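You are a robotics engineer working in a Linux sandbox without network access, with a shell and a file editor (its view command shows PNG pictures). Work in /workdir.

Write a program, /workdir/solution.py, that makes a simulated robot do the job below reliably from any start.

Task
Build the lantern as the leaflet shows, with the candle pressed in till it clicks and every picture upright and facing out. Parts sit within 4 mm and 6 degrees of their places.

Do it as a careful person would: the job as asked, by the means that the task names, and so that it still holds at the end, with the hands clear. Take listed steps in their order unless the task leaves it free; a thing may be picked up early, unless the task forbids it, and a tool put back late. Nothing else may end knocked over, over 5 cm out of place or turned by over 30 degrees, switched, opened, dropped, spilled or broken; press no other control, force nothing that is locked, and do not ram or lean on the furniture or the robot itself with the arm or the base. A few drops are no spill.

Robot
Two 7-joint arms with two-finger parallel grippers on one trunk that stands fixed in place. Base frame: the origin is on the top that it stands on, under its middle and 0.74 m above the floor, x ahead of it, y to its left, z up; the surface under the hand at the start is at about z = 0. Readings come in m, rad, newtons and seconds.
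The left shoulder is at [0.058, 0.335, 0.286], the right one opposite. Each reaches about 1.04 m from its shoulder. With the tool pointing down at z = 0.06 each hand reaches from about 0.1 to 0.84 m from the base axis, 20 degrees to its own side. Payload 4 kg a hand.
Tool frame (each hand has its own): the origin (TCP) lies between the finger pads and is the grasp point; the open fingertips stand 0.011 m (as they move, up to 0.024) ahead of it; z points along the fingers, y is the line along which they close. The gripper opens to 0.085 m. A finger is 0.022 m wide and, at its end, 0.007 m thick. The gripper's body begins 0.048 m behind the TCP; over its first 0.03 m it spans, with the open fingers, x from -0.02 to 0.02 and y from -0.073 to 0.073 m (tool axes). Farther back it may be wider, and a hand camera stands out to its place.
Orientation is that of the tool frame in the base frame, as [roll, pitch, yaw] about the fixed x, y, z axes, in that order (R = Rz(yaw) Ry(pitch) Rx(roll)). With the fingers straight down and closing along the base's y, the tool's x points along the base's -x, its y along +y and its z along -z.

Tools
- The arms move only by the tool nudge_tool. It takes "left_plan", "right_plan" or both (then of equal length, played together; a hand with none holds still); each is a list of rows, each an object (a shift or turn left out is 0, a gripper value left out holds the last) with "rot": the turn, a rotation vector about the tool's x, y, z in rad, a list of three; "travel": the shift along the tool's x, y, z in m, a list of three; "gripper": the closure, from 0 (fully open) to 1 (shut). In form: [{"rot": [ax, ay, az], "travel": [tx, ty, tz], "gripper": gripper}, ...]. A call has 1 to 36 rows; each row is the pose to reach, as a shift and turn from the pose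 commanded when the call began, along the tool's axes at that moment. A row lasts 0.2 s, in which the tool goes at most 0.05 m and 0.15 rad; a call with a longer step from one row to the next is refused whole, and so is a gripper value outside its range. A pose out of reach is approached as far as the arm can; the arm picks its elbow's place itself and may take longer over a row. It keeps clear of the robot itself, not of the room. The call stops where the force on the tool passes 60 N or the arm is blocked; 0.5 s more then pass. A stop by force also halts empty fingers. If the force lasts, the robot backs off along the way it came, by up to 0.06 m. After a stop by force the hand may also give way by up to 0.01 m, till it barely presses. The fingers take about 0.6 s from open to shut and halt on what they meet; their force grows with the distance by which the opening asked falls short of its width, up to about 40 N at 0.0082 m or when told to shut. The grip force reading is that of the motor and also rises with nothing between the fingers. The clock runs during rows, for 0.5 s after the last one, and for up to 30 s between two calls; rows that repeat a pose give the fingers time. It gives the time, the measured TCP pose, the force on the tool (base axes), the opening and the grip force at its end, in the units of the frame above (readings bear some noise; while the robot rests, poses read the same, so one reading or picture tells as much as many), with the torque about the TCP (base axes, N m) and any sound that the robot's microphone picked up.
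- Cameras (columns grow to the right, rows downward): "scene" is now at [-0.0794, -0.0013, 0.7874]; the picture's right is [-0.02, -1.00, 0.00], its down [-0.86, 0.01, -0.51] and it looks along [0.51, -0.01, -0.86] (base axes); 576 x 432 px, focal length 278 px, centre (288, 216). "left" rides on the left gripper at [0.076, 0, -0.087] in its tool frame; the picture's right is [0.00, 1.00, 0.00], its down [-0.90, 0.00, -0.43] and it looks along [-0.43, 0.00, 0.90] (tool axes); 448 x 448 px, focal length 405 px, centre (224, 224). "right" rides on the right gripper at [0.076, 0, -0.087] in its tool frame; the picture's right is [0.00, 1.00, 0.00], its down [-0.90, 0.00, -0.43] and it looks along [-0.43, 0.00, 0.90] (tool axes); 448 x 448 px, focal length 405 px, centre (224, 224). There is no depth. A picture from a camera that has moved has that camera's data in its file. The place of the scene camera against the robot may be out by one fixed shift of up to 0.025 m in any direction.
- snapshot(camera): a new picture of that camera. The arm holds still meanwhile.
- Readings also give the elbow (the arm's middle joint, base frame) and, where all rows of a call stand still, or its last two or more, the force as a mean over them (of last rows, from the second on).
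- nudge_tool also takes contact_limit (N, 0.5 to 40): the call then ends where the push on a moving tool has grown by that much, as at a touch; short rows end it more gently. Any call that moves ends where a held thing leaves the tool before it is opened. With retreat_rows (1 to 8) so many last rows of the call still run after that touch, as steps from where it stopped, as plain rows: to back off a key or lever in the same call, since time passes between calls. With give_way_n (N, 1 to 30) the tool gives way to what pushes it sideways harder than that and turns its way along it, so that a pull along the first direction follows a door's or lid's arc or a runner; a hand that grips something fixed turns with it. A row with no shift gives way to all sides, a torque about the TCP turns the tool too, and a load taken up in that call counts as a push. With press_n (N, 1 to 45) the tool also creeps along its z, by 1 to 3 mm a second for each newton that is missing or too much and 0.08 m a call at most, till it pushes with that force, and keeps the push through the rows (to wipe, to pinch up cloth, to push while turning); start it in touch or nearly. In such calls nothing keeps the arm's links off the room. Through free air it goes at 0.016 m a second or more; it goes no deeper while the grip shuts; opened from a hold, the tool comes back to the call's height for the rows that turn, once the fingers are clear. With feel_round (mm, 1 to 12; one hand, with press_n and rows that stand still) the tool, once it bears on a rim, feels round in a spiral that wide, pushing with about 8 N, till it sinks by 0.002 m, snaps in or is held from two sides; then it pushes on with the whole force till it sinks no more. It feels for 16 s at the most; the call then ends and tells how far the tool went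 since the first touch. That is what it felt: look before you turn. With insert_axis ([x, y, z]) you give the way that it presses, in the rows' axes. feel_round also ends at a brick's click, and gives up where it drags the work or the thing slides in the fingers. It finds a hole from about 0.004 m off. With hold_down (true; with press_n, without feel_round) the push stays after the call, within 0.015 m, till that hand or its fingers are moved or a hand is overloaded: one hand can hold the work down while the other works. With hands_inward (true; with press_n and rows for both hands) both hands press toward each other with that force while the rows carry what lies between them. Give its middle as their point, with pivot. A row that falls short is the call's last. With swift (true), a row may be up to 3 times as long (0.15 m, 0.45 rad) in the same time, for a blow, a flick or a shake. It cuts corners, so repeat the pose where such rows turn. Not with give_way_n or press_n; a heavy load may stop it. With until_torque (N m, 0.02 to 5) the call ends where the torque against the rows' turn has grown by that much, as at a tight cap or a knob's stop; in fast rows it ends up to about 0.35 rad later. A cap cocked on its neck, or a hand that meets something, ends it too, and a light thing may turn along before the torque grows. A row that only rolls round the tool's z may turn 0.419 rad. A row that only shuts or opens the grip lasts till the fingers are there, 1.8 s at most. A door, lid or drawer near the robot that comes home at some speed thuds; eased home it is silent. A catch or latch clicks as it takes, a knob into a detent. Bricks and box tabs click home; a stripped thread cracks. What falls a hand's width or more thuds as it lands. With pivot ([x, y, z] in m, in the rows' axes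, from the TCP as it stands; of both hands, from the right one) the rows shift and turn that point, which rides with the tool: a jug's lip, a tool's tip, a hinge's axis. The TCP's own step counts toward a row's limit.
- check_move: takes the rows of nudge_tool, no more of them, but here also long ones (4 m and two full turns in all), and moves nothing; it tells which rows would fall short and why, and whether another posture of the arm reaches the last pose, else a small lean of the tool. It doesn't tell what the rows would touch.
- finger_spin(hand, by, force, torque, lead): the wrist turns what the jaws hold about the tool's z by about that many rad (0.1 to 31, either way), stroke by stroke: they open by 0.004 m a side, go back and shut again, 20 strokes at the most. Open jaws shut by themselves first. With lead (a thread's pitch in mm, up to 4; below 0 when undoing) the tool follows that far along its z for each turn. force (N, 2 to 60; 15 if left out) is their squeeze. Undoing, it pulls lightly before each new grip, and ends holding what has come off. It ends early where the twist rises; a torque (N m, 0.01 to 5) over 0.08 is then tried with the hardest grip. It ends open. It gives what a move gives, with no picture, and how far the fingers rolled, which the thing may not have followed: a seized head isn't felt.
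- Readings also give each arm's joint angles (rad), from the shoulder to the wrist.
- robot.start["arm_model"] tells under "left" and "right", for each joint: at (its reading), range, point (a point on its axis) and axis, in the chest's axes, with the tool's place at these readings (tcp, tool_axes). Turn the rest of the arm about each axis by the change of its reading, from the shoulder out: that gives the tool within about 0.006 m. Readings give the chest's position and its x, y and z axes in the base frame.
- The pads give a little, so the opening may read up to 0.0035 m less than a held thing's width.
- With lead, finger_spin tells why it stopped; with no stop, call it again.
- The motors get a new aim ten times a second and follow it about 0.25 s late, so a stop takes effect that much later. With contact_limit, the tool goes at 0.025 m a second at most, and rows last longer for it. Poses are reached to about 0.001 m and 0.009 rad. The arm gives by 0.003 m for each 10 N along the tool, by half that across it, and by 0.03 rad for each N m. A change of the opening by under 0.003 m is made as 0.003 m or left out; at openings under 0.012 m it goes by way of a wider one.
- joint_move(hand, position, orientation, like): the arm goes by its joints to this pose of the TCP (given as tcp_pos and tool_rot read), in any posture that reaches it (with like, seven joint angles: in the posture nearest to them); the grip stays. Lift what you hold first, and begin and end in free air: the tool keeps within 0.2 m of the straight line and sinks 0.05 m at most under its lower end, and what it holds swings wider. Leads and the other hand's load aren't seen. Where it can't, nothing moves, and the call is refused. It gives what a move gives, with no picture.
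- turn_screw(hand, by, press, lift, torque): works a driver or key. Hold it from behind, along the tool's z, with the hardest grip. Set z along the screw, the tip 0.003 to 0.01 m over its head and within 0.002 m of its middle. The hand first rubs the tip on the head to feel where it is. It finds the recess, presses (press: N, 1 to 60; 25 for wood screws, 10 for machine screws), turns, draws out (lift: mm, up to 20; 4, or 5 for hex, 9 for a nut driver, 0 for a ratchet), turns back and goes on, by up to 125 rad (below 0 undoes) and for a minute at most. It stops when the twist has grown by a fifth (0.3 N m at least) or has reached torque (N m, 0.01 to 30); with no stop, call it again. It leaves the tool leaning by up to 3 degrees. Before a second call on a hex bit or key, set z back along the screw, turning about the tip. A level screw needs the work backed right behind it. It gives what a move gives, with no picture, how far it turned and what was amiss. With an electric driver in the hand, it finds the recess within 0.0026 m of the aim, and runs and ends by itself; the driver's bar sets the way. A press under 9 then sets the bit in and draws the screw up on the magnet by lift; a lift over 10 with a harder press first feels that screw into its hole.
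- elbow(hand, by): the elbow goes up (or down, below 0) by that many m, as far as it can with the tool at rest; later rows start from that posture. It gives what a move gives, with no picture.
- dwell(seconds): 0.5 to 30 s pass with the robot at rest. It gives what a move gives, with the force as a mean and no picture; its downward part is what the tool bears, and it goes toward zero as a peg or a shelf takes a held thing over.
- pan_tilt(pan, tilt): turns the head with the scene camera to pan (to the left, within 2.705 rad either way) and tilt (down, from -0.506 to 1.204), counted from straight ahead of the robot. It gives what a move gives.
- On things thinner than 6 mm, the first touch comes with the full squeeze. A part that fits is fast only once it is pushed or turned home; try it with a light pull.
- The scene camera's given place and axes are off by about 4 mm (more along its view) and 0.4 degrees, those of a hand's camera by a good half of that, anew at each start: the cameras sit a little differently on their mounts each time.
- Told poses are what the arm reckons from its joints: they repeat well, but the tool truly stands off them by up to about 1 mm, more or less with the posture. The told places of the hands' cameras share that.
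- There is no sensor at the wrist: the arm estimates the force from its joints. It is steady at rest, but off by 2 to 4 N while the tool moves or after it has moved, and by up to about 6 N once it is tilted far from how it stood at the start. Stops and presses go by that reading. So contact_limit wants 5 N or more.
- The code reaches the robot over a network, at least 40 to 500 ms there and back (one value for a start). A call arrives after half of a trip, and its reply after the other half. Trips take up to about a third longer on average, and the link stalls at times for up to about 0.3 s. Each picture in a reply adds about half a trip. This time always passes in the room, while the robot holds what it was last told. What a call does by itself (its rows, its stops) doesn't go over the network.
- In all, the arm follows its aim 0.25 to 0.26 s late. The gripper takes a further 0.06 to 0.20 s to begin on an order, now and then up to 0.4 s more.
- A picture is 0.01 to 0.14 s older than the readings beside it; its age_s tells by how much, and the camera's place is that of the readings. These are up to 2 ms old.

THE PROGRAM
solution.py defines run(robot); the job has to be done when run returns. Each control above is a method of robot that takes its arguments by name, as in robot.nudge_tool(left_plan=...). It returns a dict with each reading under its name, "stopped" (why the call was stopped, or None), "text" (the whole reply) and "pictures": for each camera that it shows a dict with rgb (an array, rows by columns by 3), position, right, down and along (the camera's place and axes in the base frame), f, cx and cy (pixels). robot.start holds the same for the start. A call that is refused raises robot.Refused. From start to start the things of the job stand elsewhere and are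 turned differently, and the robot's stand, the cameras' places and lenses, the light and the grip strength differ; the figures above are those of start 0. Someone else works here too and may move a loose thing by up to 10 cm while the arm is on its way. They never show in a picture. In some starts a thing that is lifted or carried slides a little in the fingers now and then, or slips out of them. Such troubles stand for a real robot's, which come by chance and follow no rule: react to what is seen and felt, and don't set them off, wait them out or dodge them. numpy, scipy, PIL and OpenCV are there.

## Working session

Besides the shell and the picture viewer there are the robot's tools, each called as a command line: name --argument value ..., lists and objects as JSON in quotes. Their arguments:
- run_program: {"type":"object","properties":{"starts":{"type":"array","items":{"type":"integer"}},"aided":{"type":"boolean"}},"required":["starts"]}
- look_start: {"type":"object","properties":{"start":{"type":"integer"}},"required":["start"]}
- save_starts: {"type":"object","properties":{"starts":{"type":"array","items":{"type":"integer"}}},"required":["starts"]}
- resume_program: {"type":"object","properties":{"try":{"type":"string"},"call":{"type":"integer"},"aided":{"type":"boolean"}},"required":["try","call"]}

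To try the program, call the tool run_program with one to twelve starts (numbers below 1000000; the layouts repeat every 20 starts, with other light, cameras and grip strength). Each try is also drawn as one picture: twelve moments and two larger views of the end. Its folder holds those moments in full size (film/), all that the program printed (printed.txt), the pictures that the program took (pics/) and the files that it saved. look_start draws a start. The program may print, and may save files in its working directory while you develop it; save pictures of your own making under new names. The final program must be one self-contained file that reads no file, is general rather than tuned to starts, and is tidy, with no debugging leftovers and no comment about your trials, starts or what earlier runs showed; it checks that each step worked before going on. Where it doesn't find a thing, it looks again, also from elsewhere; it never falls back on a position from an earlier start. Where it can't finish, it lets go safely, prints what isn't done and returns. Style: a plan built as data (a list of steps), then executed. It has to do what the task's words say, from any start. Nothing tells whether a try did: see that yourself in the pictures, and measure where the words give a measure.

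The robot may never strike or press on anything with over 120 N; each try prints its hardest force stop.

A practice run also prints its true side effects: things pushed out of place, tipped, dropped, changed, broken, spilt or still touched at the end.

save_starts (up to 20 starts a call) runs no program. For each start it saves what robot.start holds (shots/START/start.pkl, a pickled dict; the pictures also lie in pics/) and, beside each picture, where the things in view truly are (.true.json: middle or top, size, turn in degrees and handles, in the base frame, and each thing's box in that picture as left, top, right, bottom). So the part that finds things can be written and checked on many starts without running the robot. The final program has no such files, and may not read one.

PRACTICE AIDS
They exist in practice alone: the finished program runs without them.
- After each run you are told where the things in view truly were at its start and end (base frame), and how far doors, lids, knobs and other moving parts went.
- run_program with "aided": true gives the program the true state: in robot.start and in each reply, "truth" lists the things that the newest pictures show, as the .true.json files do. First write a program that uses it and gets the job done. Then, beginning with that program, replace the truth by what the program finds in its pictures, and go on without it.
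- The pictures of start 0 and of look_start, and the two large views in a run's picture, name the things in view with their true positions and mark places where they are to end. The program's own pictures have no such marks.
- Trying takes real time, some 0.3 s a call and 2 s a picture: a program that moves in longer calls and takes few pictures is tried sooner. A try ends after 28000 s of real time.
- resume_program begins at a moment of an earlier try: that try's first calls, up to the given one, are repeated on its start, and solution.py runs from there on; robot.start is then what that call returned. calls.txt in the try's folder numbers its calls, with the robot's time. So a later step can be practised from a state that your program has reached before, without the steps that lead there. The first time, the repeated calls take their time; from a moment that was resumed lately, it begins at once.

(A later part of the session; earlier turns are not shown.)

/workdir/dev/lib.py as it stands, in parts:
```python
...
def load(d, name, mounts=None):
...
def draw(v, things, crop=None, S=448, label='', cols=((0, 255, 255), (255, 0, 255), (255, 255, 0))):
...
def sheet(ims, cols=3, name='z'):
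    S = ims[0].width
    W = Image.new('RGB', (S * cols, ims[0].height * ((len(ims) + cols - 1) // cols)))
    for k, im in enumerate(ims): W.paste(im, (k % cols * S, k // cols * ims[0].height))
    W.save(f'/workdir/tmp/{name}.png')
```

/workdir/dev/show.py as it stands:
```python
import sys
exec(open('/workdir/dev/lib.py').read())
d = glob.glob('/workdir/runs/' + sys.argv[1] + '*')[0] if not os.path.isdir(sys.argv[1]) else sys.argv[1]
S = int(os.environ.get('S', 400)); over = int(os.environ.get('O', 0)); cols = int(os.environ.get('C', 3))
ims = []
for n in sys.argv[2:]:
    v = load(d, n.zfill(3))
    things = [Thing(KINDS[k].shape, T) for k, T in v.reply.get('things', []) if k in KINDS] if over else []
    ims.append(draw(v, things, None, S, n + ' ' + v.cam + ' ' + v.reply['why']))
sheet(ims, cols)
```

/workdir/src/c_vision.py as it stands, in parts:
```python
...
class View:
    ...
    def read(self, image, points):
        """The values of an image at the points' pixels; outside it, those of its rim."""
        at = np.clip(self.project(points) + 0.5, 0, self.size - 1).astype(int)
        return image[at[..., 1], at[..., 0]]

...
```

```bash
cd /workdir; for s in 6 14; do echo == $s; head -34 runs/009_start$s/log.txt | cut -c1-190; done
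```

```text
== 6
  39.6 calib right [1.8 7.6 0.9] r[ 0.    -0.001 -0.001] base [414.5  71.4   8. ] r[ 0.     0.    -0.002] | true-est [ -79.5 -161.4    0. ] tilt 0 yaw -90.0
  88.9 calib left [-0.5  5.3  4.3] r[-0.004 -0.004 -0.002] base [416.3  69.7   8. ] r[ 0.     0.    -0.001] | true-est [ -81.3 -159.7    0. ] tilt 0 yaw -90.0
 111.7 board [345.4 -89.    3.5] r[ 0.001 -0.001 -0.005]
 111.7 part roof [345.4 -89.    3.5] r[ 0.001 -0.001 -0.005] lost 
 111.7 part post [396.  245.1   8. ] r[-0.001  0.003  3.107]  
 111.7 part post [345.4 -89.    3.5] r[ 0.001 -0.001 -0.005] lost 
 111.7 part post [345.4 -89.    3.5] r[ 0.001 -0.001 -0.005] lost 
 111.7 part post [345.4 -89.    3.5] r[ 0.001 -0.001 -0.005] lost 
 111.7 part panel [345.4 -89.    3.5] r[ 0.001 -0.001 -0.005] lost 
 111.7 part panel [345.4 -89.    3.5] r[ 0.001 -0.001 -0.005] lost 
 111.7 part panel [345.4 -89.    3.5] r[ 0.001 -0.001 -0.005] lost 
 111.7 part panel [345.4 -89.    3.5] r[ 0.001 -0.001 -0.005] lost 
 111.7 part candle [345.4 -89.    3.5] r[ 0.001 -0.001 -0.005] lost 
 162.4    base 018 [0.28] [0. 0.] -0.0005 | true-est [ -81.3 -159.7    0. ] tilt 0 yaw -90.0
 215.6    base 024 [0.26] [0. 0.] -0.0005 | true-est [ -81.3 -159.7    0. ] tilt 0 yaw -90.0
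 242.8    base 027 [0.0] [0. 0.] -0.0005 | true-est [ -81.3 -159.7    0. ] tilt 0 yaw -90.0
 274.2    base 030 [0.32] [0. 0.] -0.0005 
 301.3 found candle 033 0.65 [260.8  48.8  22. ] r[-0.015  0.008 -0.   ] up [0.01 0.02 1.  ] x [ 1.   -0.   -0.01] True | true-est [ -1.    0.8 -13. ] tilt 0 yaw -90.0 159
 315.9 PRINT candle: the candle is not where it was.
 336.2    base 037 [0.26] [0. 0.] -0.0005 | true-est [ -81.3 -159.7    0. ] tilt 0 yaw -90.0
 363.0 found candle 040 0.71 [262.6  47.6  22.5] r[-0.058 -0.074  0.002] up [-0.07  0.06  1.  ] x [1.   0.   0.07] True | true-est [ -0.7   0.9 -13.4] tilt 0 yaw -90.0 40
 377.2 PRINT candle: the candle is not where it was.
 397.4    base 044 [0.29] [0. 0.] -0.0005 | true-est [ -81.3 -159.7    0. ] tilt 0 yaw -90.0
 424.6 found candle 047 0.7 [263.4  47.7  21.9] r[-0.053 -0.102  0.003] up [-0.1   0.05  0.99] x [0.99 0.01 0.1 ] True | true-est [ -0.8   1.  -12.8] tilt 0 yaw -90.0 41
 438.9 PRINT candle: the candle is not where it was.
 459.2    base 051 [0.3] [0. 0.] -0.0005 | true-est [ -81.3 -159.7    0. ] tilt 0 yaw -90.0
 487.9 found candle 054 0.71 [259.8  49.3  21.9] r[0.011 0.045 0.   ] up [ 0.05 -0.01  1.  ] x [ 1.    0.   -0.05] True | true-est [ -0.9   1.  -12.9] tilt 0 yaw -90.0 47
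 502.4 PRINT candle: the candle is not where it was.
 522.7    base 058 [0.29] [0. 0.] -0.0005 | true-est [ -81.3 -159.7    0. ] tilt 0 yaw -90.0
 575.4    base 064 [0.26] [0. 0.] -0.0005 | true-est [ -81.3 -159.7    0. ] tilt 0 yaw -90.0
 602.5    base 067 [0.0] [0. 0.] -0.0005 | true-est [ -81.3 -159.7    0. ] tilt 0 yaw -90.0
 634.2    base 070 [0.22] [0. 0.] -0.0005 
 661.6 found candle 073 0.62 [259.7  48.5  21.9] r[-0.033  0.058 -0.001] up [0.06 0.03 1.  ] x [ 1.   -0.   -0.06] True | true-est [ -1.2   0.7 -12.9] tilt 0 yaw -90.0 153
 676.5 PRINT candle: the candle is not where it was.
== 14
  35.3 calib right [ 1.7  6.8 -1.1] r[ 0.003 -0.    -0.001] base [415.4  71.2   8. ] r[ 0.     0.    -0.001] | true-est [ -80.4 -161.2    0. ] tilt 0 yaw -90.0
  81.6 calib left [1.2 6.6 0.7] r[-0.003 -0.002 -0.002] base [415.3  70.    8. ] r[0.    0.    0.001] | true-est [ -80.3 -160.     0. ] tilt 0 yaw -90.0
 103.3 board [345.9 -90.8   2.2] r[ 0.003 -0.001 -0.003]
 103.3 part roof [345.9 -90.8   2.2] r[ 0.003 -0.001 -0.003] lost 
 103.3 part post [394.7 246.2   8. ] r[-0.003 -0.001  1.528]  
 103.3 part post [394.3 173.3   8. ] r[ 0.    -0.001  0.   ]  
 103.3 part post [277.4 173.4   8. ] r[-0.     0.002 -1.513]  
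 103.3 part post [345.9 -90.8   2.2] r[ 0.003 -0.001 -0.003] lost 
 103.3 part panel [345.9 -90.8   2.2] r[ 0.003 -0.001 -0.003] lost 
 103.3 part panel [345.9 -90.8   2.2] r[ 0.003 -0.001 -0.003] lost 
 103.3 part panel [345.9 -90.8   2.2] r[ 0.003 -0.001 -0.003] lost 
 103.3 part panel [345.9 -90.8   2.2] r[ 0.003 -0.001 -0.003] lost 
 103.3 part candle [259.6  56.5   8. ] r[0.001 0.001 0.   ]  
 146.3 take candle left 016 [0.74] head 1.57 lean 0.0 final w 0.038 28.1 [260.   56.1   9.3] r[ 0.001  0.    -0.   ] | true-est [-0.  -6.1 -0.3] tilt 0 yaw -90.0
 148.6    grasp 017 0.8 foot [ 0.4 -0.2 29. ] d [ 0.3 -0.2 -0.4] [ 2.4 -2.   0.6] | true-est [-0.1 -5.5 -0.7] tilt 0 yaw -90.0
 151.9    grasp 018 0.82 foot [ 0.1  0.2 29.2] d [-0.3  0.5  0.2] [2.1 1.6 0.7] | true-est [ 3.8 -4.1 -0.9] tilt 0 yaw -45.0
 151.9    base 018 [0.04] [0. 0.] 0.0011 | true-est [ -80.3 -160.     0. ] tilt 0 yaw -90.0
 174.8    base 021 [0.05] [0. 0.] 0.0011 | true-est [ -80.3 -160.     0. ] tilt 0 yaw -90.0
 174.8    base 021 [0.18] [0. 0.] 0.1633 | true-est [-122.5 -172.7    0. ] tilt 0 yaw -90.0
 174.8    base 021 [0.19] [0. 0.] 0.1458 | true-est [-121.9 -171.4    0. ] tilt 0 yaw -90.0
 174.8    base 021 [0.19] [0. 0.] 0.1129 | true-est [-121.4 -170.7    0. ] tilt 0 yaw -90.0
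 174.8    base 021 [0.28] [0. 0.] 0.2104 | true-est [-114.1 -171.1    0. ] tilt 0 yaw -90.0
 174.8    base 021 [0.27] [0. 0.] 0.2022 | true-est [-115.7 -172.     0. ] tilt 0 yaw -90.0
 174.8    base 021 [0.28] [0. 0.] 0.1993 | true-est [-113.6 -170.7    0. ] tilt 0 yaw -90.0
 174.8    base 021 [0.25] [0. 0.] 0.1426 | true-est [-113.9 -173.8    0. ] tilt 0 yaw -90.0
 174.8    base 021 [0.18] [0. 0.] 0.2538 | true-est [-124.  -172.8    0. ] tilt 0 yaw -90.0
 199.6    base 024 [0.04] [0. 0.] 0.0011 | true-est [ -80.3 -160.     0. ] tilt 0 yaw -90.0
 199.6    base 024 [0.33] [0. 0.] 0.0729 | true-est [-1.3 -0.5  0. ] tilt 0 yaw -90.0
 199.6    base 024 [0.28] [0. 0.] 0.1575 | true-est [-1.2 -2.8  0. ] tilt 0 yaw -90.0
 199.6    base 024 [0.44] [ 2.1 -3.2] -0.0028 | true-est [2.  3.2 0. ] tilt 0 yaw -90.0
 199.6    base 024 [0.44] [ 0. -0.] -0.0024 | true-est [2.  3.2 0. ] tilt 0 yaw -90.0
 213.5 LANTERN FOUND [333.  -93.2   8. ] r[ 0.     0.    -0.002]
 214.6    grasp 025 0.83 foot [ 0.3 -0.3 29.1] d [ 0.2 -0.5 -0. ] [-0.1 -0.7 -0.4] | true-est [ 0.2 -5.6 -0.8] tilt 0 yaw -90.0
 219.5    grasp 026 0.81 foot [ 0.  -0.1 28.7] d [-0.3  0.1 -0.5] [ 0.3 -0.3  0.3] | true-est [ 4.2 -4.1 -1.1] tilt 0 yaw -45.0
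```

```bash
cd /workdir; echo == 3; grep -v "grasp\|  base" runs/009_start3/log.txt | cut -c1-170 | tail -22; echo == 5; grep -v "grasp\|  base" runs/009_start5/log.txt | cut -c1-200 | tail -n +16
```

```text
== 3
 362.9 set panel head -0.0 off [ 0.2 -0.7  0.1] F [-1.0, 0.6, -0.7]
 367.4 seat panel 050 [0.85, 0.85, 0.6, 0.58, 0.57, 0.32, 0.29, 0.26, 0.27] 1.4 | true-est [ 0.5  0.8 -0.1] tilt 0 yaw 180.0
 367.4    motif [ 0.64  0.   -0.04  0.  ]
 389.7 take panel right 051 [0.8] head 1.57 lean 0.03 final w 0.0027 37.0 [ 393.3 -425.3    8.3] r[ 0.058 -0.004  3.137] | true-est [ 2.1  0.4 -0.3] tilt 2 yaw -90.0
 405.4     nudge_tool stopped in row 25 (right hand): the force on the tool changed by as much as was asked; the commanded pose now  []
 405.4 set panel head 3.13 off [ 0.5 -0.1  0.2] F [0.0, -0.3, 0.9]
 410.0 seat panel 055 [0.96, 0.36, 0.63, 0.59, 0.22, 0.21, 0.23, 0.24, 0.24] 0.4 | true-est [-0.4 -0.1 -0.2] tilt 0 yaw 0.0
 410.0    motif [ 0.67  0.   -0.03  0.  ]
 421.3 PRINT front panel: the panel is not where it was.
 461.9    motif [0.15 0.   0.8  0.05]
 461.9 found panel 062 0.84 [ 263.5 -425.     8.2] r[0.062 0.001 3.136] up [0.04 0.   1.  ] x [-1.    0.01  0.04] True | true-est [ 1.8  0.  -0.2] tilt 2 yaw -90.0 49
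 485.4 take panel right 063 [0.9] head -1.58 lean 0.04 final w 0.0027 38.1 [ 264.1 -424.5    8.3] r[ 0.063 -0.001  3.136] | true-est [ 1.1 -0.5 -0.3] tilt 2 yaw -90.0
 500.2     nudge_tool stopped in row 25 (right hand): the force on the tool changed by as much as was asked; the commanded pose now  []
 500.2 set panel head -1.58 off [ 0.3 -0.   0.2] F [0.1, -1.2, 0.3]
 505.0 seat panel 067 [0.94, 0.92, 0.62, 0.57, 0.46, 0.27, 0.24, 0.24, 0.21] -0.2 | true-est [ 0.7  0.1 -0.2] tilt 0 yaw -90.0
 505.0    motif [ 0.58  0.   -0.05  0.  ]
 521.6 take roof left 068 [0.87] head 1.57 lean 0.01 final w 0.0216 42.9 [414.2  20.4   7.5] r[ 0.004 -0.003  1.569] | true-est [ 0.8 -0.3  1. ] tilt 0 yaw -90.0
 532.7     nudge_tool stopped in row 5 (left hand): the force on the tool changed by as much as was asked; the commanded pose now li []
 532.7 set roof head 1.56 off [-0.  -1.  -0.5] F [-1.3, 0.9, -1.4]
 537.0 seat roof 072 [0.95, 0.91, 0.91, 0.91, 0.91] -0.5 | true-est [0.5 1.4 1. ] tilt 0 yaw -90.0
 537.0 PRINT The lantern is built.
 540.5 real 890
== 5
 164.0 set candle head 1.57 off [-0.1 -0.1 -0.2] F [0.1, -0.1, 1.6]
 169.4 seat candle 020 [0.85, 0.65, 0.66, 0.66, 0.66] 0.8 | true-est [0.  0.4 0.2] tilt 0 yaw -90.0
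 184.8 take post left 021 [0.87] head -3.14 lean 0.12 final w 0.016 30.7 [225.2 224.9   7.4] r[-0.005  0.003 -3.138] | true-est [-0.4  0.2  0.9] tilt 0 yaw -90.0
 199.4     nudge_tool stopped in row 7 (left hand): the force on the tool changed by as much as was asked; the commanded pose now li []
 199.4 set post head 3.13 off [ 0.1  0.3 -0.8] F [-0.2, 0.0, 0.7]
 204.6 seat post 025 [0.72, 0.85, 0.85, 0.6, 0.59, 0.5, 0.46, 0.44] -0.3 | true-est [-0.2 -0.3  1.1] tilt 0 yaw -90.0
 222.7 take post left 026 [0.85] head 1.57 lean 0.0 final w 0.016 30.9 [345.3 224.9   7.9] r[-0.    -0.008  3.138] | true-est [-0.3  0.4  0.4] tilt 0 yaw -90.0
 238.6     nudge_tool stopped in row 7 (left hand): the force on the tool changed by as much as was asked; the commanded pose now li []
 238.6 set post head -0.01 off [ 0.1  0.1 -0.3] F [0.5, 0.2, 0.0]
 243.9 seat post 030 [0.76, 0.85, 0.85, 0.58, 0.57, 0.53, 0.42, 0.38] -0.4 | true-est [ 0.  -0.5  0.6] tilt 0 yaw 180.0
 266.1 take post right 031 [0.89] head -1.58 lean 0.0 final w 0.016 30.9 [223.8 300.7   8. ] r[-0.001 -0.001 -0.004] | true-est [ 1.2 -0.8  0.3] tilt 0 yaw -90.0
 280.9     nudge_tool stopped in row 7 (right hand): the force on the tool changed by as much as was asked; the commanded pose now l []
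 280.9 set post head -3.14 off [0.2 0.1 1.8] F [0.8, 1.0, -0.3]
 286.1 seat post 035 [0.75, 0.86, 0.85, 0.54, 0.52, 0.5, 0.47, 0.36] 0.3 | true-est [ 0.8 -0.9 -1.5] tilt 0 yaw -180.0
 312.2 take post left 036 [0.89] head -3.14 lean 0.01 final w 0.016 30.6 [345.2 300.2   7.7] r[0.006 0.003 1.575] | true-est [-0.5 -0.1  0.6] tilt 0 yaw -90.0
 328.2     nudge_tool stopped in row 7 (left hand): the force on the tool changed by as much as was asked; the commanded pose now li []
 328.2 set post head 1.57 off [ 0.2  0.1 -0.1] F [-0.2, -0.8, 1.4]
 333.4 seat post 040 [0.75, 0.82, 0.82, 0.54, 0.53, 0.52, 0.42, 0.4] 0.1 | true-est [-0.3 -0.   0.4] tilt 0 yaw 180.0
 384.0    motif [0.1  0.07 0.77 0.  ]
 384.0 found panel 046 0.82 [ 346.5 -199.5    8.1] r[-0.008  0.    -3.138] up [ 0.01 -0.    1.  ] x [-1.   -0.    0.01] True | true-est [-0.7 -0.5 -0.1] tilt 2 yaw -90.0 55
 404.8 take panel right 047 [0.79] head 1.57 lean 0.02 final w 0.0029 25.5 [ 346.2 -200.3    8.2] r[0.026 0.001 3.141] | true-est [-0.9  0.3 -0.2] tilt 2 yaw -90.0
 427.2     nudge_tool stopped in row 25 (right hand): the force on the tool changed by as much as was asked; the commanded pose now  []
 427.2 set panel head -1.57 off [1.5 1.7 0.1] F [0.2, 2.0, 2.1]
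 433.6 seat panel 051 [0.94, 0.92, 0.59, 0.58, 0.46, 0.22, 0.25, 0.21, 0.22] -0.9 | true-est [ 0.4 -0.8 -0.1] tilt 0 yaw 90.0
 433.6    motif [0.75 0.   0.1  0.  ]
 486.9    motif [0.04 0.   0.78 0.07]
 486.9 found panel 057 0.76 [ 212.1 -199.1    7.8] r[ 0.091 -0.005  3.139] up [ 0.06 -0.    1.  ] x [-1.    0.    0.06] True | true-est [ 2.4 -0.7  0.3] tilt 2 yaw -90.0 55
 508.1 take panel right 058 [0.74] head -1.57 lean 0.13 final w 0.0029 26.1 [ 211.9 -199.1    7.8] r[ 0.089 -0.002  3.14 ] | true-est [ 2.6 -0.8  0.2] tilt 2 yaw -90.0
 526.2     nudge_tool stopped in row 25 (right hand): the force on the tool changed by as much as was asked; the commanded pose now  []
 526.2 set panel head -3.13 off [0.2 0.3 5.3] F [0.8, 1.0, 0.4]
 532.4 seat panel 063 [0.67, 0.67, 0.3, 0.34, 0.24, 0.27, 0.25, 0.22, 0.21] 1.6 | true-est [-0.   0.4 -5.3] tilt 2 yaw -179.0
 532.4    motif [0.6  0.   0.06 0.  ]
 623.4    motif [0.1 0.  0.1 0. ]
 623.4 found panel 072 0.48 [ 465.  -163.6   43.6] r[-0.086 -2.172 -2.202] up [0.01 1.   0.01] x [-1.    0.    0.07] False | true-est [-135.3   81.6   33.8] tilt 3 yaw 91.0 103
 636.9    motif [0.06 0.   0.06 0.  ]
 636.9 PRINT right panel: no hand can get at the panel.
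 797.4 PRINT right panel: joint_move was refused: it found no way there; nothing moved.
 831.9    motif [0.   0.02 0.   0.09]
 831.9 found panel 095 0.53 [ 484.6 -162.4   46.4] r[-1.517  0.423  0.426] up [0.   1.   0.01] x [ 0.86  0.   -0.52] False | true-est [-154.7   80.4   31.1] tilt 3 yaw 91.0 41
 843.5    motif [0.   0.01 0.   0.02]
 843.5 PRINT right panel: no hand can get at the panel.
 875.9    motif [0.   0.06 0.   0.04]
 875.9 found panel 100 0.47 [ 484.4 -162.1   46.6] r[-1.517  0.422  0.416] up [0.01 1.   0.01] x [ 0.86 -0.   -0.51] False | true-est [-154.7   80.1   30.9] tilt 3 yaw 91.0 39
 887.8    motif [0.   0.01 0.   0.01]
 887.8 PRINT right panel: no hand can get at the panel.
 990.0    motif [0.2  0.79 0.18 0.08]
 990.0 found panel 113 0.79 [ 341.9 -324.     7.9] r[-0.102  0.007 -3.137] up [ 0.07 -0.    1.  ] x [-1.   -0.    0.07] True | true-est [ 2.3 -0.8  0.2] tilt 2 yaw -90.0 109
1009.2 take panel right 114 [0.71] head 1.57 lean 0.05 final w 0.0032 25.8 [ 343.4 -324.3    8. ] r[-0.081  0.011 -3.137] | true-est [ 1.3 -0.4  0.1] tilt 2 yaw -90.0
1055.9 LANTERN FOUND [284.7 -39.1   8. ] r[0.    0.    0.009]
1060.7     nudge_tool stopped in row 11 (right hand): the held thing left the tool; the commanded pose is now the measured one ['heard: thud']
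1060.7 PRINT right panel: the panel slipped out of the right hand.
1108.8    motif [0.15 0.   0.64 0.  ]
1108.8 found panel 126 0.82 [ 284.4 -309.1   17. ] r[-0.793 -1.375 -0.513] up [-0.66  0.75  0.01] x [0.15 0.12 0.98] True | true-est [ 0.7 -0.9 -0.3] tilt 90 yaw 41.0 57
1128.3     nudge_tool stopped in row 5 (right hand): the force on the tool changed by as much as was asked; the commanded pose now l []
1130.6 PRINT right panel: the fingers missed the panel.
1132.6 PRINT Stopped: right panel failed 6 times. Not done: right panel, front panel, roof.
1144.0 real 1500
```

```bash
cd /workdir; echo == 11; grep -v "grasp\|  base\|nudge_tool\|motif" runs/009_start11/log.txt | cut -c1-200 | tail -n +13 | head -40; tail -1 runs/009_start*/log.txt | grep real
```

```text
== 11
 100.8 part candle [209.6 101.3   8. ] r[ 0.001 -0.    -0.   ]  
 144.0 take candle left 016 [0.66] head 1.57 lean 0.0 final w 0.038 43.0 [209.6 100.1   9. ] r[ 0.003  0.002 -0.   ] | true-est [ 0.3 -0.  -0. ] tilt 0 yaw -90.0
 154.9 set candle head 1.57 off [ 0.3 -0.5  0.3] F [-2.9, 4.5, 24.8]
 160.4 seat candle 020 [0.83, 0.67, 0.68, 0.67, 0.67] 1.2 | true-est [-0.   1.  -0.3] tilt 0 yaw -90.0
 173.5 take post left 021 [0.84] head -3.14 lean 0.12 final w 0.016 42.7 [225.5 225.1   7.9] r[ 0.01  -0.001 -3.138] | true-est [-0.2 -0.1  0.4] tilt 0 yaw -90.0
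 186.2 set post head 3.14 off [-0.3 -0.1 -0.5] F [-1.6, 0.7, 1.4]
 190.8 seat post 025 [0.71, 0.86, 0.86, 0.6, 0.58, 0.49, 0.45, 0.43] -0.5 | true-est [ 0.5 -0.1  0.8] tilt 0 yaw -90.0
 207.0 take post left 026 [0.84] head 1.58 lean 0.0 final w 0.016 42.8 [344.6 225.4   8. ] r[ 0.     0.002 -1.564] | true-est [ 0.4 -0.3  0.3] tilt 0 yaw -90.0
 221.3 set post head -0.01 off [ 0.   0.3 -1. ] F [0.0, 2.4, 0.8]
 225.7 seat post 030 [0.75, 0.83, 0.83, 0.54, 0.53, 0.51, 0.39, 0.37] -0.2 | true-est [-0.4 -0.2  1.3] tilt 0 yaw 180.0
 241.2 take post left 031 [0.85] head 3.14 lean 0.0 final w 0.016 42.6 [344.9 300.2   7.8] r[-0.002  0.    -1.571] | true-est [ 0.  -0.3  0.5] tilt 0 yaw -90.0
 254.5 set post head 1.57 off [ 0.4  0.4 -0.6] F [-1.6, 1.0, 1.8]
 258.9 seat post 035 [0.71, 0.8, 0.8, 0.5, 0.49, 0.47, 0.37, 0.35] 0.3 | true-est [ 0.5 -1.   0.9] tilt 0 yaw 180.0
 264.9 PRINT back left post: joint_move was refused: it found no way there; nothing moved.
 280.8 take post right 036 [0.92] head -1.57 lean 0.01 final w 0.016 42.5 [225.1 299.3   7.9] r[ 0.001 -0.008 -1.575] | true-est [0.2 0.5 0.4] tilt 0 yaw -90.0
 294.3 set post head -0.01 off [-0.1 -0.3 -1.6] F [0.3, -0.4, 1.2]
 298.9 seat post 040 [0.78, 0.89, 0.89, 0.59, 0.58, 0.56, 0.43, 0.42] 0.1 | true-est [0.6 1.6 1.9] tilt 0 yaw 0.0
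 320.0 take panel right 041 [0.83] head 1.57 lean 0.04 final w 0.0028 37.8 [ 345.3 -200.9    8.1] r[ 0.058 -0.002  3.137] | true-est [ 0.1  1.  -0. ] tilt 2 yaw -90.0
 339.6 set panel head -1.57 off [-0.  -0.7  0.4] F [0.3, -0.6, 2.1]
 344.4 seat panel 045 [0.93, 0.93, 0.63, 0.61, 0.58, 0.32, 0.31, 0.24, 0.25] 0.1 | true-est [ 0.2  0.7 -0.4] tilt 0 yaw 90.0
 356.9 take panel right 046 [0.88] head -1.57 lean 0.03 final w 0.0028 37.6 [ 344.8 -324.5    8. ] r[ 0.049 -0.014  3.136] | true-est [ 0.8 -0.1  0. ] tilt 2 yaw -90.0
 373.5 set panel head 3.14 off [0.1 0.2 0.1] F [0.6, -1.2, 0.6]
 378.6 seat panel 050 [0.94, 0.95, 0.62, 0.62, 0.6, 0.27, 0.33, 0.26, 0.28] 2.5 | true-est [ 0.3  0.3 -0.1] tilt 0 yaw 180.0
 393.2 PRESSED panel
 423.2 seat panel 053 [0.8, 0.79, 0.65, 0.63, 0.49, 0.47, 0.46, 0.36, 0.39] 0.5 | true-est [ 0.3  0.3 -0.1] tilt 0 yaw 180.0
 473.0 found panel 059 0.77 [ 216.9 -200.8    8. ] r[0.022 0.    3.139] up [0.01 0.   1.  ] x [-1.    0.    0.01] True | true-est [-0.6  0.8 -0. ] tilt 2 yaw -90.0 59
 501.1 take panel left 060 [0.75] head 1.57 lean 0.03 final w 0.0028 37.6 [ 214.8 -200.4    8.3] r[-0.058 -0.004 -3.141] | true-est [ 0.6  0.3 -0.3] tilt 2 yaw -90.0
 517.5 set panel head 3.14 off [ 0.7 -0.4  0.3] F [-1.3, 1.8, 0.6]
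 522.4 seat panel 064 [0.91, 0.89, 0.62, 0.57, 0.46, 0.23, 0.21, 0.26, 0.25] 0.5 | true-est [-1.4 -0.3 -0.3] tilt 0 yaw 0.0
 603.7 found panel 073 0.7 [480.4  29.8  45.1] r[ 1.577  0.022 -0.023] up [-0.   -1.   -0.01] x [ 1.   -0.   -0.03] False | true-est [-153.4  -25.8   33.2] tilt 0 yaw 90.0 95
 616.7 PRINT front panel: no hand can get at the panel.
 678.1 found panel 083 0.69 [480.4  33.1  46.1] r[ 0.029 -2.209  2.201] up [-0. -1. -0.] x [-1.    0.    0.03] False | true-est [-153.3  -29.1   32.1] tilt 0 yaw 90.0 65
 691.9 PRINT front panel: no hand can get at the panel.
 845.8 PRINT front panel: joint_move was refused: it found no way there; nothing moved.
1003.2 PRINT front panel: joint_move was refused: it found no way there; nothing moved.
1039.3 found panel 123 0.67 [499.5 -63.9  93.5] r[ 3.082 -0.007 -0.356] up [-0.23 -0.04 -0.97] x [ 0.97 -0.01 -0.23] False | true-est [-162.5   25.6   27.3] tilt 0 yaw 90.0 47
1051.8 PRINT front panel: no hand can get at the panel.
1065.1 found panel 127 0.67 [523.3 -68.8  85. ] r[-3.02  -0.017  0.803] up [-0.5   0.01 -0.87] x [ 0.87  0.01 -0.5 ] False | true-est [-174.5   28.2   31.2] tilt 0 yaw 90.0 28
1065.1 Traceback (most recent call last):
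  File "solution.py", line 1347, in runtail: option used in invalid context -- 1
```

```bash
cd /workdir; for s in 1 3 5 11; do echo == $s; grep "calib\|part \|board" runs/009_start$s/log.txt | cut -c1-150; done; python - <<'EOF'
exec(open('/workdir/dev/lib.py').read())
ims = []
for s in (5, 11):
    d = f'/workdir/runs/009_start{s}'
    for n in (6, 7, 8, 13, 14, 15):
        v = load(d, f'{n:03d}'); ims.append(draw(v, [], None, 300, f'{s} {n}'))
    for n in (6, 7, 8, 13, 14, 15):
        v = load(d, f'{n:03d}'); c = v.colours
        ims.append(Image.fromarray(np.uint8(c['green'][..., None] * [0, 120, 0] + c['brown'][..., None] * [160, 60, 0] + c['white'][..., None] * 255)).resize((300, 300)))
sheet(ims, 6)
EOF
```

```text
== 1
  39.7 calib right [-0.7  0.6 -4.1] r[-0.002  0.005  0.003] base [334.4  10.    8. ] r[0.    0.    0.001] | true-est [0.6 0.  0. ] tilt 0 yaw -90.0
  85.0 calib left [ 1.  -0.6  1.2] r[-0.004  0.001 -0.002] base [336.4  10.6   8. ] r[0.    0.    0.008] | true-est [-1.4 -0.6  0. ] tilt 0 yaw -90.0
 106.0 board [345.2   9.9  -0.1] r[ 0.    -0.    -0.004]
 106.0 part roof [416.  171.6   8. ] r[0.001 0.007 0.007]  
 106.0 part post [275.1 349.5   8. ] r[-0.001 -0.002 -0.032]  
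 106.0 part post [394.1 350.7   8. ] r[0.002 0.    3.116]  
 106.0 part post [275.3 274.8   8. ] r[-0.002 -0.004 -1.565]  
 106.0 part post [394.7 275.7   8. ] r[-0.001  0.    -1.594]  
 106.0 part panel [ 393.9 -150.2    8. ] r[-0.06   0.004 -3.139]  
 106.0 part panel [ 394.5 -275.2    8. ] r[-0.051  0.003 -3.141]  
 106.0 part panel [ 264.2 -150.8    8. ] r[-0.052 -0.002 -3.141]  
 106.0 part panel [ 264.8 -275.6    8. ] r[-0.043 -0.004 -3.139]  
 106.0 part candle [345.2   9.9  -0.1] r[ 0.    -0.    -0.004] lost 
== 3
  36.9 calib right [ 1.7 -4.4  6.9] r[-0.002 -0.004 -0.002] base [ 334. -140.    8.] r[ 0.     0.    -0.004] | true-est [1. 0. 0.] tilt 0 yaw -90.0
  82.8 calib left [-1.1 -1.9  1.1] r[-0.005 -0.002 -0.   ] base [ 334.9 -139.7    8. ] r[ 0.     0.    -0.001] | true-est [ 0.1 -0.3  0. ] tilt 0 yaw 
 102.9 board [ 344.4 -140.9   -0.1] r[ 0.001  0.001 -0.005]
 102.9 part roof [416.   19.7   8. ] r[-0.001  0.011  1.565]  
 102.9 part post [276.4 199.    8. ] r[-0.005  0.002  3.095]  
 102.9 part post [275.8 124.7   8. ] r[-0.001 -0.    -1.555]  
 102.9 part post [395.4 198.6   8. ] r[-0.003  0.003  3.111]  
 102.9 part post [394.8 124.2   8. ] r[ 0.001 -0.002 -1.541]  
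 102.9 part panel [ 394.2 -301.3    8. ] r[0.042 0.004 3.141]  
 102.9 part panel [ 262.2 -423.9    8. ] r[ 0.066 -0.012  3.136]  
 102.9 part panel [ 391.8 -425.9    8. ] r[ 0.077 -0.005  3.139]  
 102.9 part panel [ 263.8 -299.6    8. ] r[ 0.047 -0.006  3.131]  
 102.9 part candle [260.4   1.3   8. ] r[ 0. -0. -0.]  
== 5
  37.0 calib right [-1.1 -2.3  0.6] r[-0.006  0.001  0.001] base [284.2 -39.4   8. ] r[0.    0.    0.001] | true-est [ 0.8 -0.6  0. ] tilt 0 yaw -90.0
  86.9 calib left [-0.3 -3.3  1.7] r[-0.005 -0.004 -0.001] base [285.3 -39.8   8. ] r[0.    0.    0.004] | true-est [-0.3 -0.2  0. ] tilt 0 yaw -90.0
 106.6 board [294.3 -39.3   0.1] r[ 0.001 -0.001 -0.001]
 106.6 part roof [364.5 120.9   8. ] r[ 0.002  0.004 -0.   ]  
 106.6 part post [224.7 224.5   8. ] r[ 0.001 -0.002 -3.13 ]  
 106.6 part post [343.9 299.8   8. ] r[0.003 0.003 1.575]  
 106.6 part post [224.9 299.2   8. ] r[-0.001 -0.002 -0.018]  
 106.6 part post [344.4 225.3   8. ] r[ 0.002 -0.003  3.117]  
 106.6 part panel [294.3 -39.3   0.1] r[ 0.001 -0.001 -0.001] lost 
 106.6 part panel [294.3 -39.3   0.1] r[ 0.001 -0.001 -0.001] lost 
 106.6 part panel [294.3 -39.3   0.1] r[ 0.001 -0.001 -0.001] lost 
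 106.6 part panel [294.3 -39.3   0.1] r[ 0.001 -0.001 -0.001] lost 
 106.6 part candle [208.9 100.3   8. ] r[0.001 0.001 0.   ]  
== 11
  33.9 calib right [ 0.3 -1.  -3.1] r[-0.005  0.006  0.003] base [285.2 -40.8   8. ] r[ 0.     0.    -0.006] | true-est [-0.2  0.8  0. ] tilt 0 yaw -9
  82.7 calib left [ 1.7  0.5 -3.2] r[-0.009  0.001  0.001] base [285.  -39.3   8. ] r[ 0.     0.    -0.002] | true-est [-0.  -0.7  0. ] tilt 0 yaw -90
 100.8 board [294.9 -40.    0.4] r[-0.     0.    -0.001]
 100.8 part roof [364.7 120.6   8. ] r[0.003 0.    1.567]  
 100.8 part post [225.5 225.4   8. ] r[ 0.003 -0.005 -3.109]  
 100.8 part post [345.5 300.    8. ] r[ 0.    -0.002 -1.556]  
 100.8 part post [345.1 225.3   8. ] r[-0.001 -0.001 -1.545]  
 100.8 part post [225.9 300.2   8. ] r[-0.    -0.004 -1.562]  
 100.8 part panel [ 344.8 -200.8    8. ] r[ 0.056 -0.005  3.135]  
 100.8 part panel [ 344.2 -325.2    8. ] r[ 0.055 -0.013  3.138]  
 100.8 part panel [294.9 -40.    0.4] r[-0.     0.    -0.001] lost 
 100.8 part panel [294.9 -40.    0.4] r[-0.     0.    -0.001] lost 
 100.8 part candle [209.6 101.3   8. ] r[ 0.001 -0.    -0.   ]  
```

View /workdir/tmp/z.png

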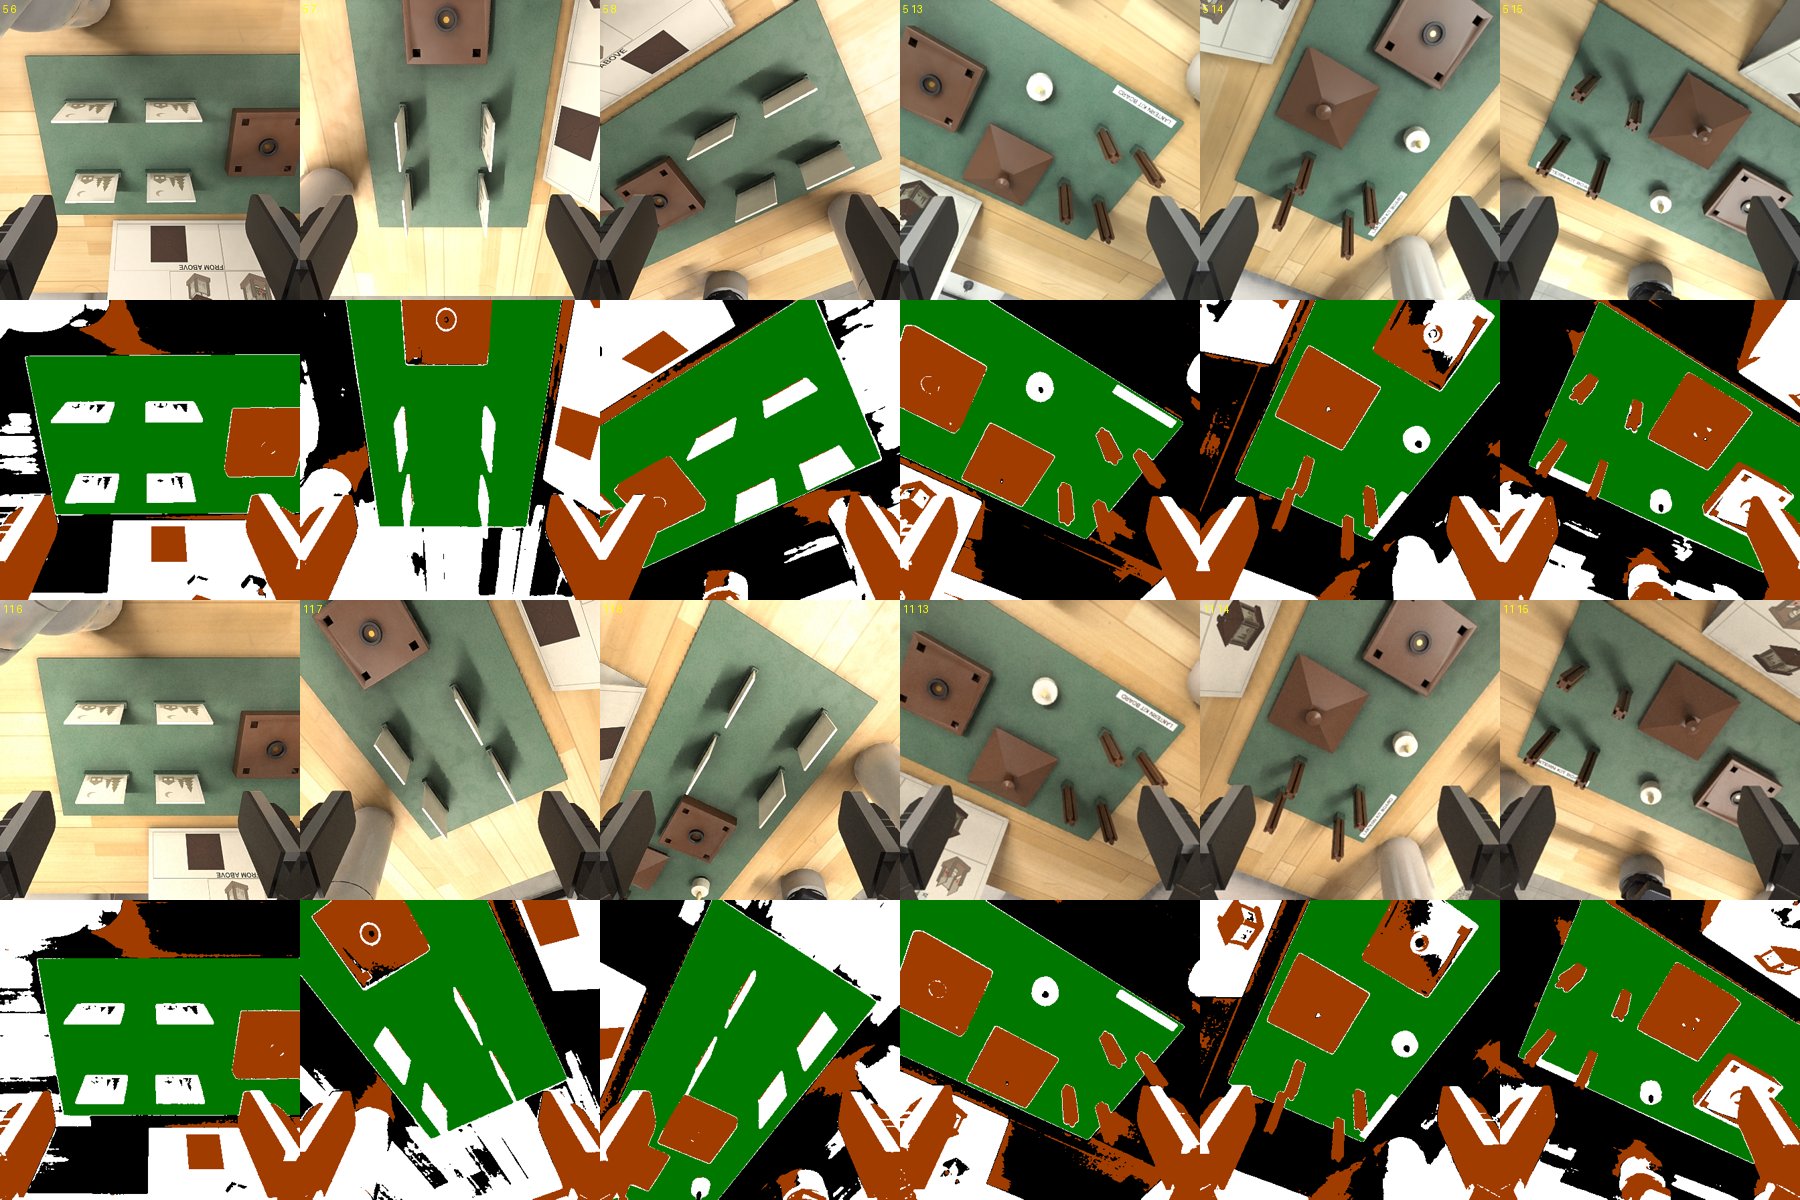

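```bash
cd /workdir; grep -n -B3 -A4 -i "refus" runs/009_start11/calls.txt | cut -c1-260 | head -60; head -5 runs/009_start11/calls.txt | cut -c1-250
```

```text
1 2.9 s joint_move
2 7.2 s joint_move
3 8.4 s pan_tilt
4 8.6 s snapshot
5 16.8 s joint_move
```

```bash
cd /workdir; sed -n '/1009.2 take/,$p' runs/009_start5/log.txt | cut -c1-170 | head -30; grep -n "1[01][0-9][0-9]\.[0-9] s" runs/009_start5/calls.txt | tail -3 | cut -c1-200; S=400 C=4 O=1 python dev/show.py 009_start5 114 115 116 119 124 125 126 127
```

```text
1009.2 take panel right 114 [0.71] head 1.57 lean 0.05 final w 0.0032 25.8 [ 343.4 -324.3    8. ] r[-0.081  0.011 -3.137] | true-est [ 1.3 -0.4  0.1] tilt 2 yaw -90.0
1012.6    grasp 115 0 foot [-0.6  0.  78.1] d [0. 0. 0.] [ 0. -0.  0.] | true-est [ 0.2 -0.2  0.1] tilt 3 yaw -90.0
1016.6    grasp 116 0 foot [-0.6  0.  78.1] d [0. 0. 0.] [ 0. -0.  0.] | true-est [0.2 0.4 0.8] tilt 0 yaw 0.0
1016.6    base 116 [0.4] [0. 0.] 0.0068 | true-est [ 1.9 -0.7  0. ] tilt 0 yaw -90.0
1042.8    base 119 [0.47] [1.6 0.2] 0.0083 | true-est [ 0.3 -0.9  0. ] tilt 0 yaw -90.0
1042.8    base 119 [0.47] [ 0. -0.] 0.0085 | true-est [ 0.3 -0.9  0. ] tilt 0 yaw -90.0
1055.9 LANTERN FOUND [284.7 -39.1   8. ] r[0.    0.    0.009]
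1057.2    grasp 120 0 foot [-0.6  0.  78.1] d [0. 0. 0.] [ 0. -0.  0.] | true-est [-0.   0.4 -6.2] tilt 0 yaw 90.0
1060.7     nudge_tool stopped in row 11 (right hand): the held thing left the tool; the commanded pose is now the measured one ['heard: thud']
1060.7 PRINT right panel: the panel slipped out of the right hand.
1080.5    base 123 [0.55] [-0.7 -0.6] -0.007 | true-est [ 1.  -0.3  0. ] tilt 0 yaw -90.0
1108.8    motif [0.15 0.   0.64 0.  ]
1108.8 found panel 126 0.82 [ 284.4 -309.1   17. ] r[-0.793 -1.375 -0.513] up [-0.66  0.75  0.01] x [0.15 0.12 0.98] True | true-est [ 0.7 -0.9 -0.3] tilt 90 yaw 41.0 57
1128.3     nudge_tool stopped in row 5 (right hand): the force on the tool changed by as much as was asked; the commanded pose now l []
1130.6 PRINT right panel: the fingers missed the panel.
1132.6 PRINT Stopped: right panel failed 6 times. Not done: right panel, front panel, roof.
1144.0 real 1500
432:432 1130.6 s nudge_tool
433:433 1132.6 s nudge_tool
434:434 1144.0 s joint_move
```

View /workdir/tmp/z.png

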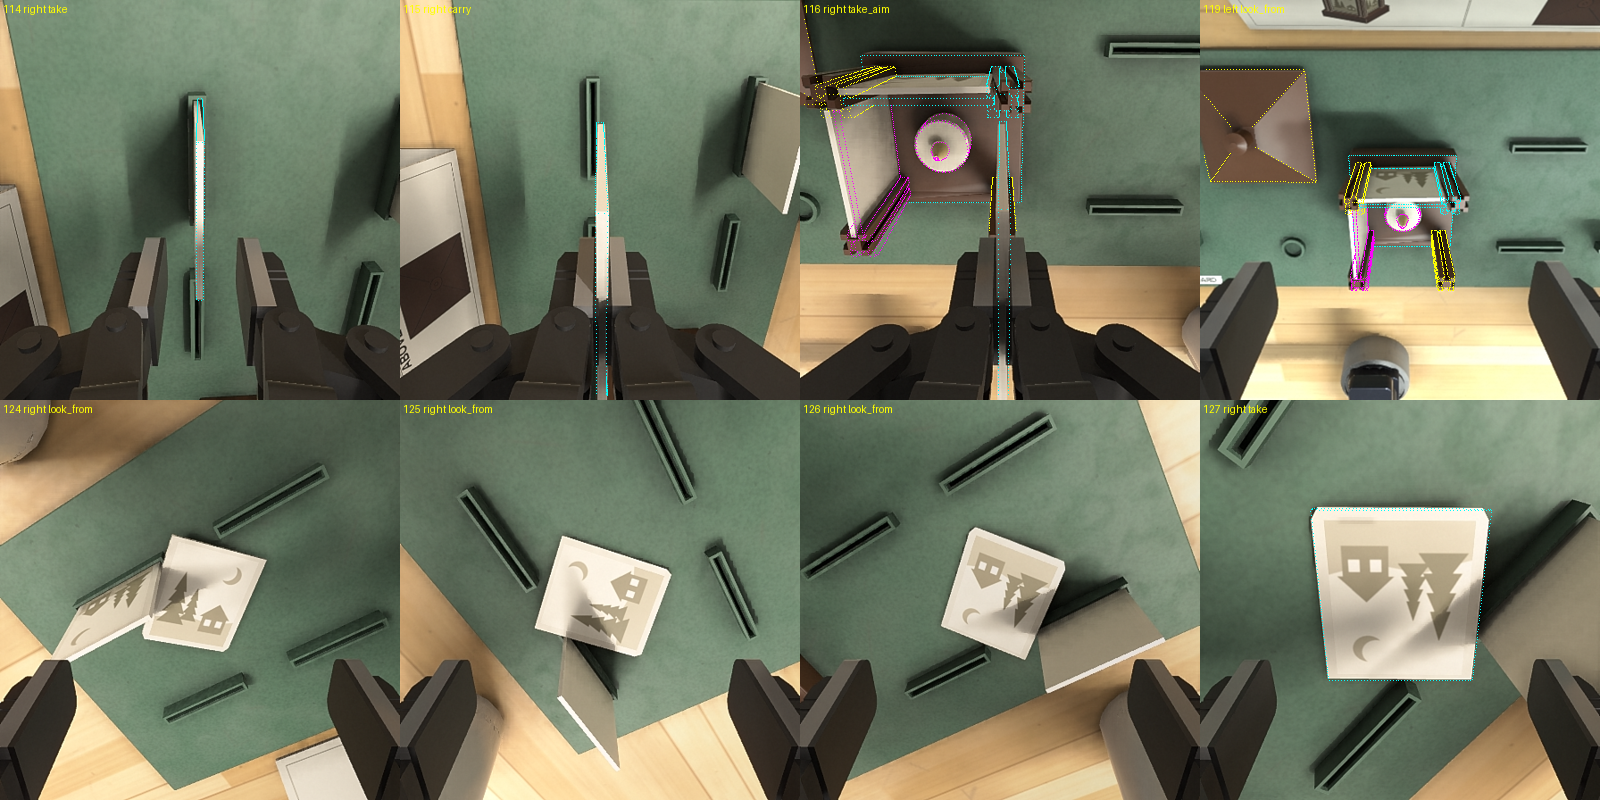

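```bash
cd /workdir; sed -n '/404.8 take/,/532.4 seat/p' runs/009_start5/log.txt | cut -c1-170; S=530 C=3 O=1 python dev/show.py 009_start5 48 49 50 51 61 62
```

```text
 404.8 take panel right 047 [0.79] head 1.57 lean 0.02 final w 0.0029 25.5 [ 346.2 -200.3    8.2] r[0.026 0.001 3.141] | true-est [-0.9  0.3 -0.2] tilt 2 yaw -90.0
 408.3    grasp 048 0 foot [-0.1  0.  78.2] d [0. 0. 0.] [-0.  0. -0.] | true-est [-0.2  0.3 -0.7] tilt 1 yaw -90.0
 415.4    grasp 049 0 foot [-0.1  0.  78.2] d [0. 0. 0.] [-0.  0. -0.] | true-est [-0.1 -0.4 -0.7] tilt 0 yaw 90.0
 415.4    base 049 [0.78] [-0.7  0.3] 0.0009 | true-est [ 1.1 -0.8  0. ] tilt 0 yaw -90.0
 417.1    grasp 050 0 foot [-0.1  0.  78.2] d [0. 0. 0.] [-0.  0. -0.] | true-est [ 0.  -0.4 -0.8] tilt 0 yaw 90.0
 417.1    base 050 [0.78] [0.2 0.3] 0.0006 | true-est [ 0.9 -1.1  0. ] tilt 0 yaw -90.0
 427.2     nudge_tool stopped in row 25 (right hand): the force on the tool changed by as much as was asked; the commanded pose now  []
 427.2 set panel head -1.57 off [1.5 1.7 0.1] F [0.2, 2.0, 2.1]
 433.6    base 051 [0.43] [-0. -0.] 0.005 | true-est [ 0.9 -1.   0. ] tilt 0 yaw -90.0
 433.6 seat panel 051 [0.94, 0.92, 0.59, 0.58, 0.46, 0.22, 0.25, 0.21, 0.22] -0.9 | true-est [ 0.4 -0.8 -0.1] tilt 0 yaw 90.0
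 433.6    motif [0.75 0.   0.1  0.  ]
 455.9    base 054 [0.55] [ 1.  -0.3] 0.0068 | true-est [-0.1 -0.7  0. ] tilt 0 yaw -90.0
 486.9    motif [0.04 0.   0.78 0.07]
 486.9 found panel 057 0.76 [ 212.1 -199.1    7.8] r[ 0.091 -0.005  3.139] up [ 0.06 -0.    1.  ] x [-1.    0.    0.06] True | true-est [ 2.4 -0.7  0.3] tilt 2 yaw -90.0 
 508.1 take panel right 058 [0.74] head -1.57 lean 0.13 final w 0.0029 26.1 [ 211.9 -199.1    7.8] r[ 0.089 -0.002  3.14 ] | true-est [ 2.6 -0.8  0.2] tilt 2 yaw -90.0
 511.5    grasp 059 0 foot [ 8.4  0.  77.4] d [0. 0. 0.] [0. 0. 0.] | true-est [ 0.6 -0.5  0.1] tilt 3 yaw -90.0
 515.3    grasp 060 0 foot [ 8.4  0.  77.4] d [0. 0. 0.] [0. 0. 0.] | true-est [-0.5 -0.8 -5.6] tilt 0 yaw -180.0
 515.3    base 060 [0.54] [-0.8  0.5] 0.0036 | true-est [ 0.7 -1.2  0. ] tilt 0 yaw -90.0
 517.1    grasp 061 0 foot [ 8.4  0.  77.4] d [0. 0. 0.] [0. 0. 0.] | true-est [-0.6 -0.3 -5.8] tilt 0 yaw -180.0
 517.1    base 061 [0.53] [-0.  0.] 0.0043 | true-est [ 0.7 -1.2  0. ] tilt 0 yaw -90.0
 526.2     nudge_tool stopped in row 25 (right hand): the force on the tool changed by as much as was asked; the commanded pose now  []
 526.2    grasp 062 0 foot [ 8.4  0.  77.4] d [0. 0. 0.] [0. 0. 0.] | true-est [-0.  -0.6 -5.3] tilt 0 yaw -180.0
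 526.2 set panel head -3.13 off [0.2 0.3 5.3] F [0.8, 1.0, 0.4]
 532.4    base 063 [0.44] [-0.   0.6] -0.0058 | true-est [ 0.7 -1.8  0. ] tilt 0 yaw -90.0
 532.4 seat panel 063 [0.67, 0.67, 0.3, 0.34, 0.24, 0.27, 0.25, 0.22, 0.21] 1.6 | true-est [-0.   0.4 -5.3] tilt 2 yaw -179.0
```

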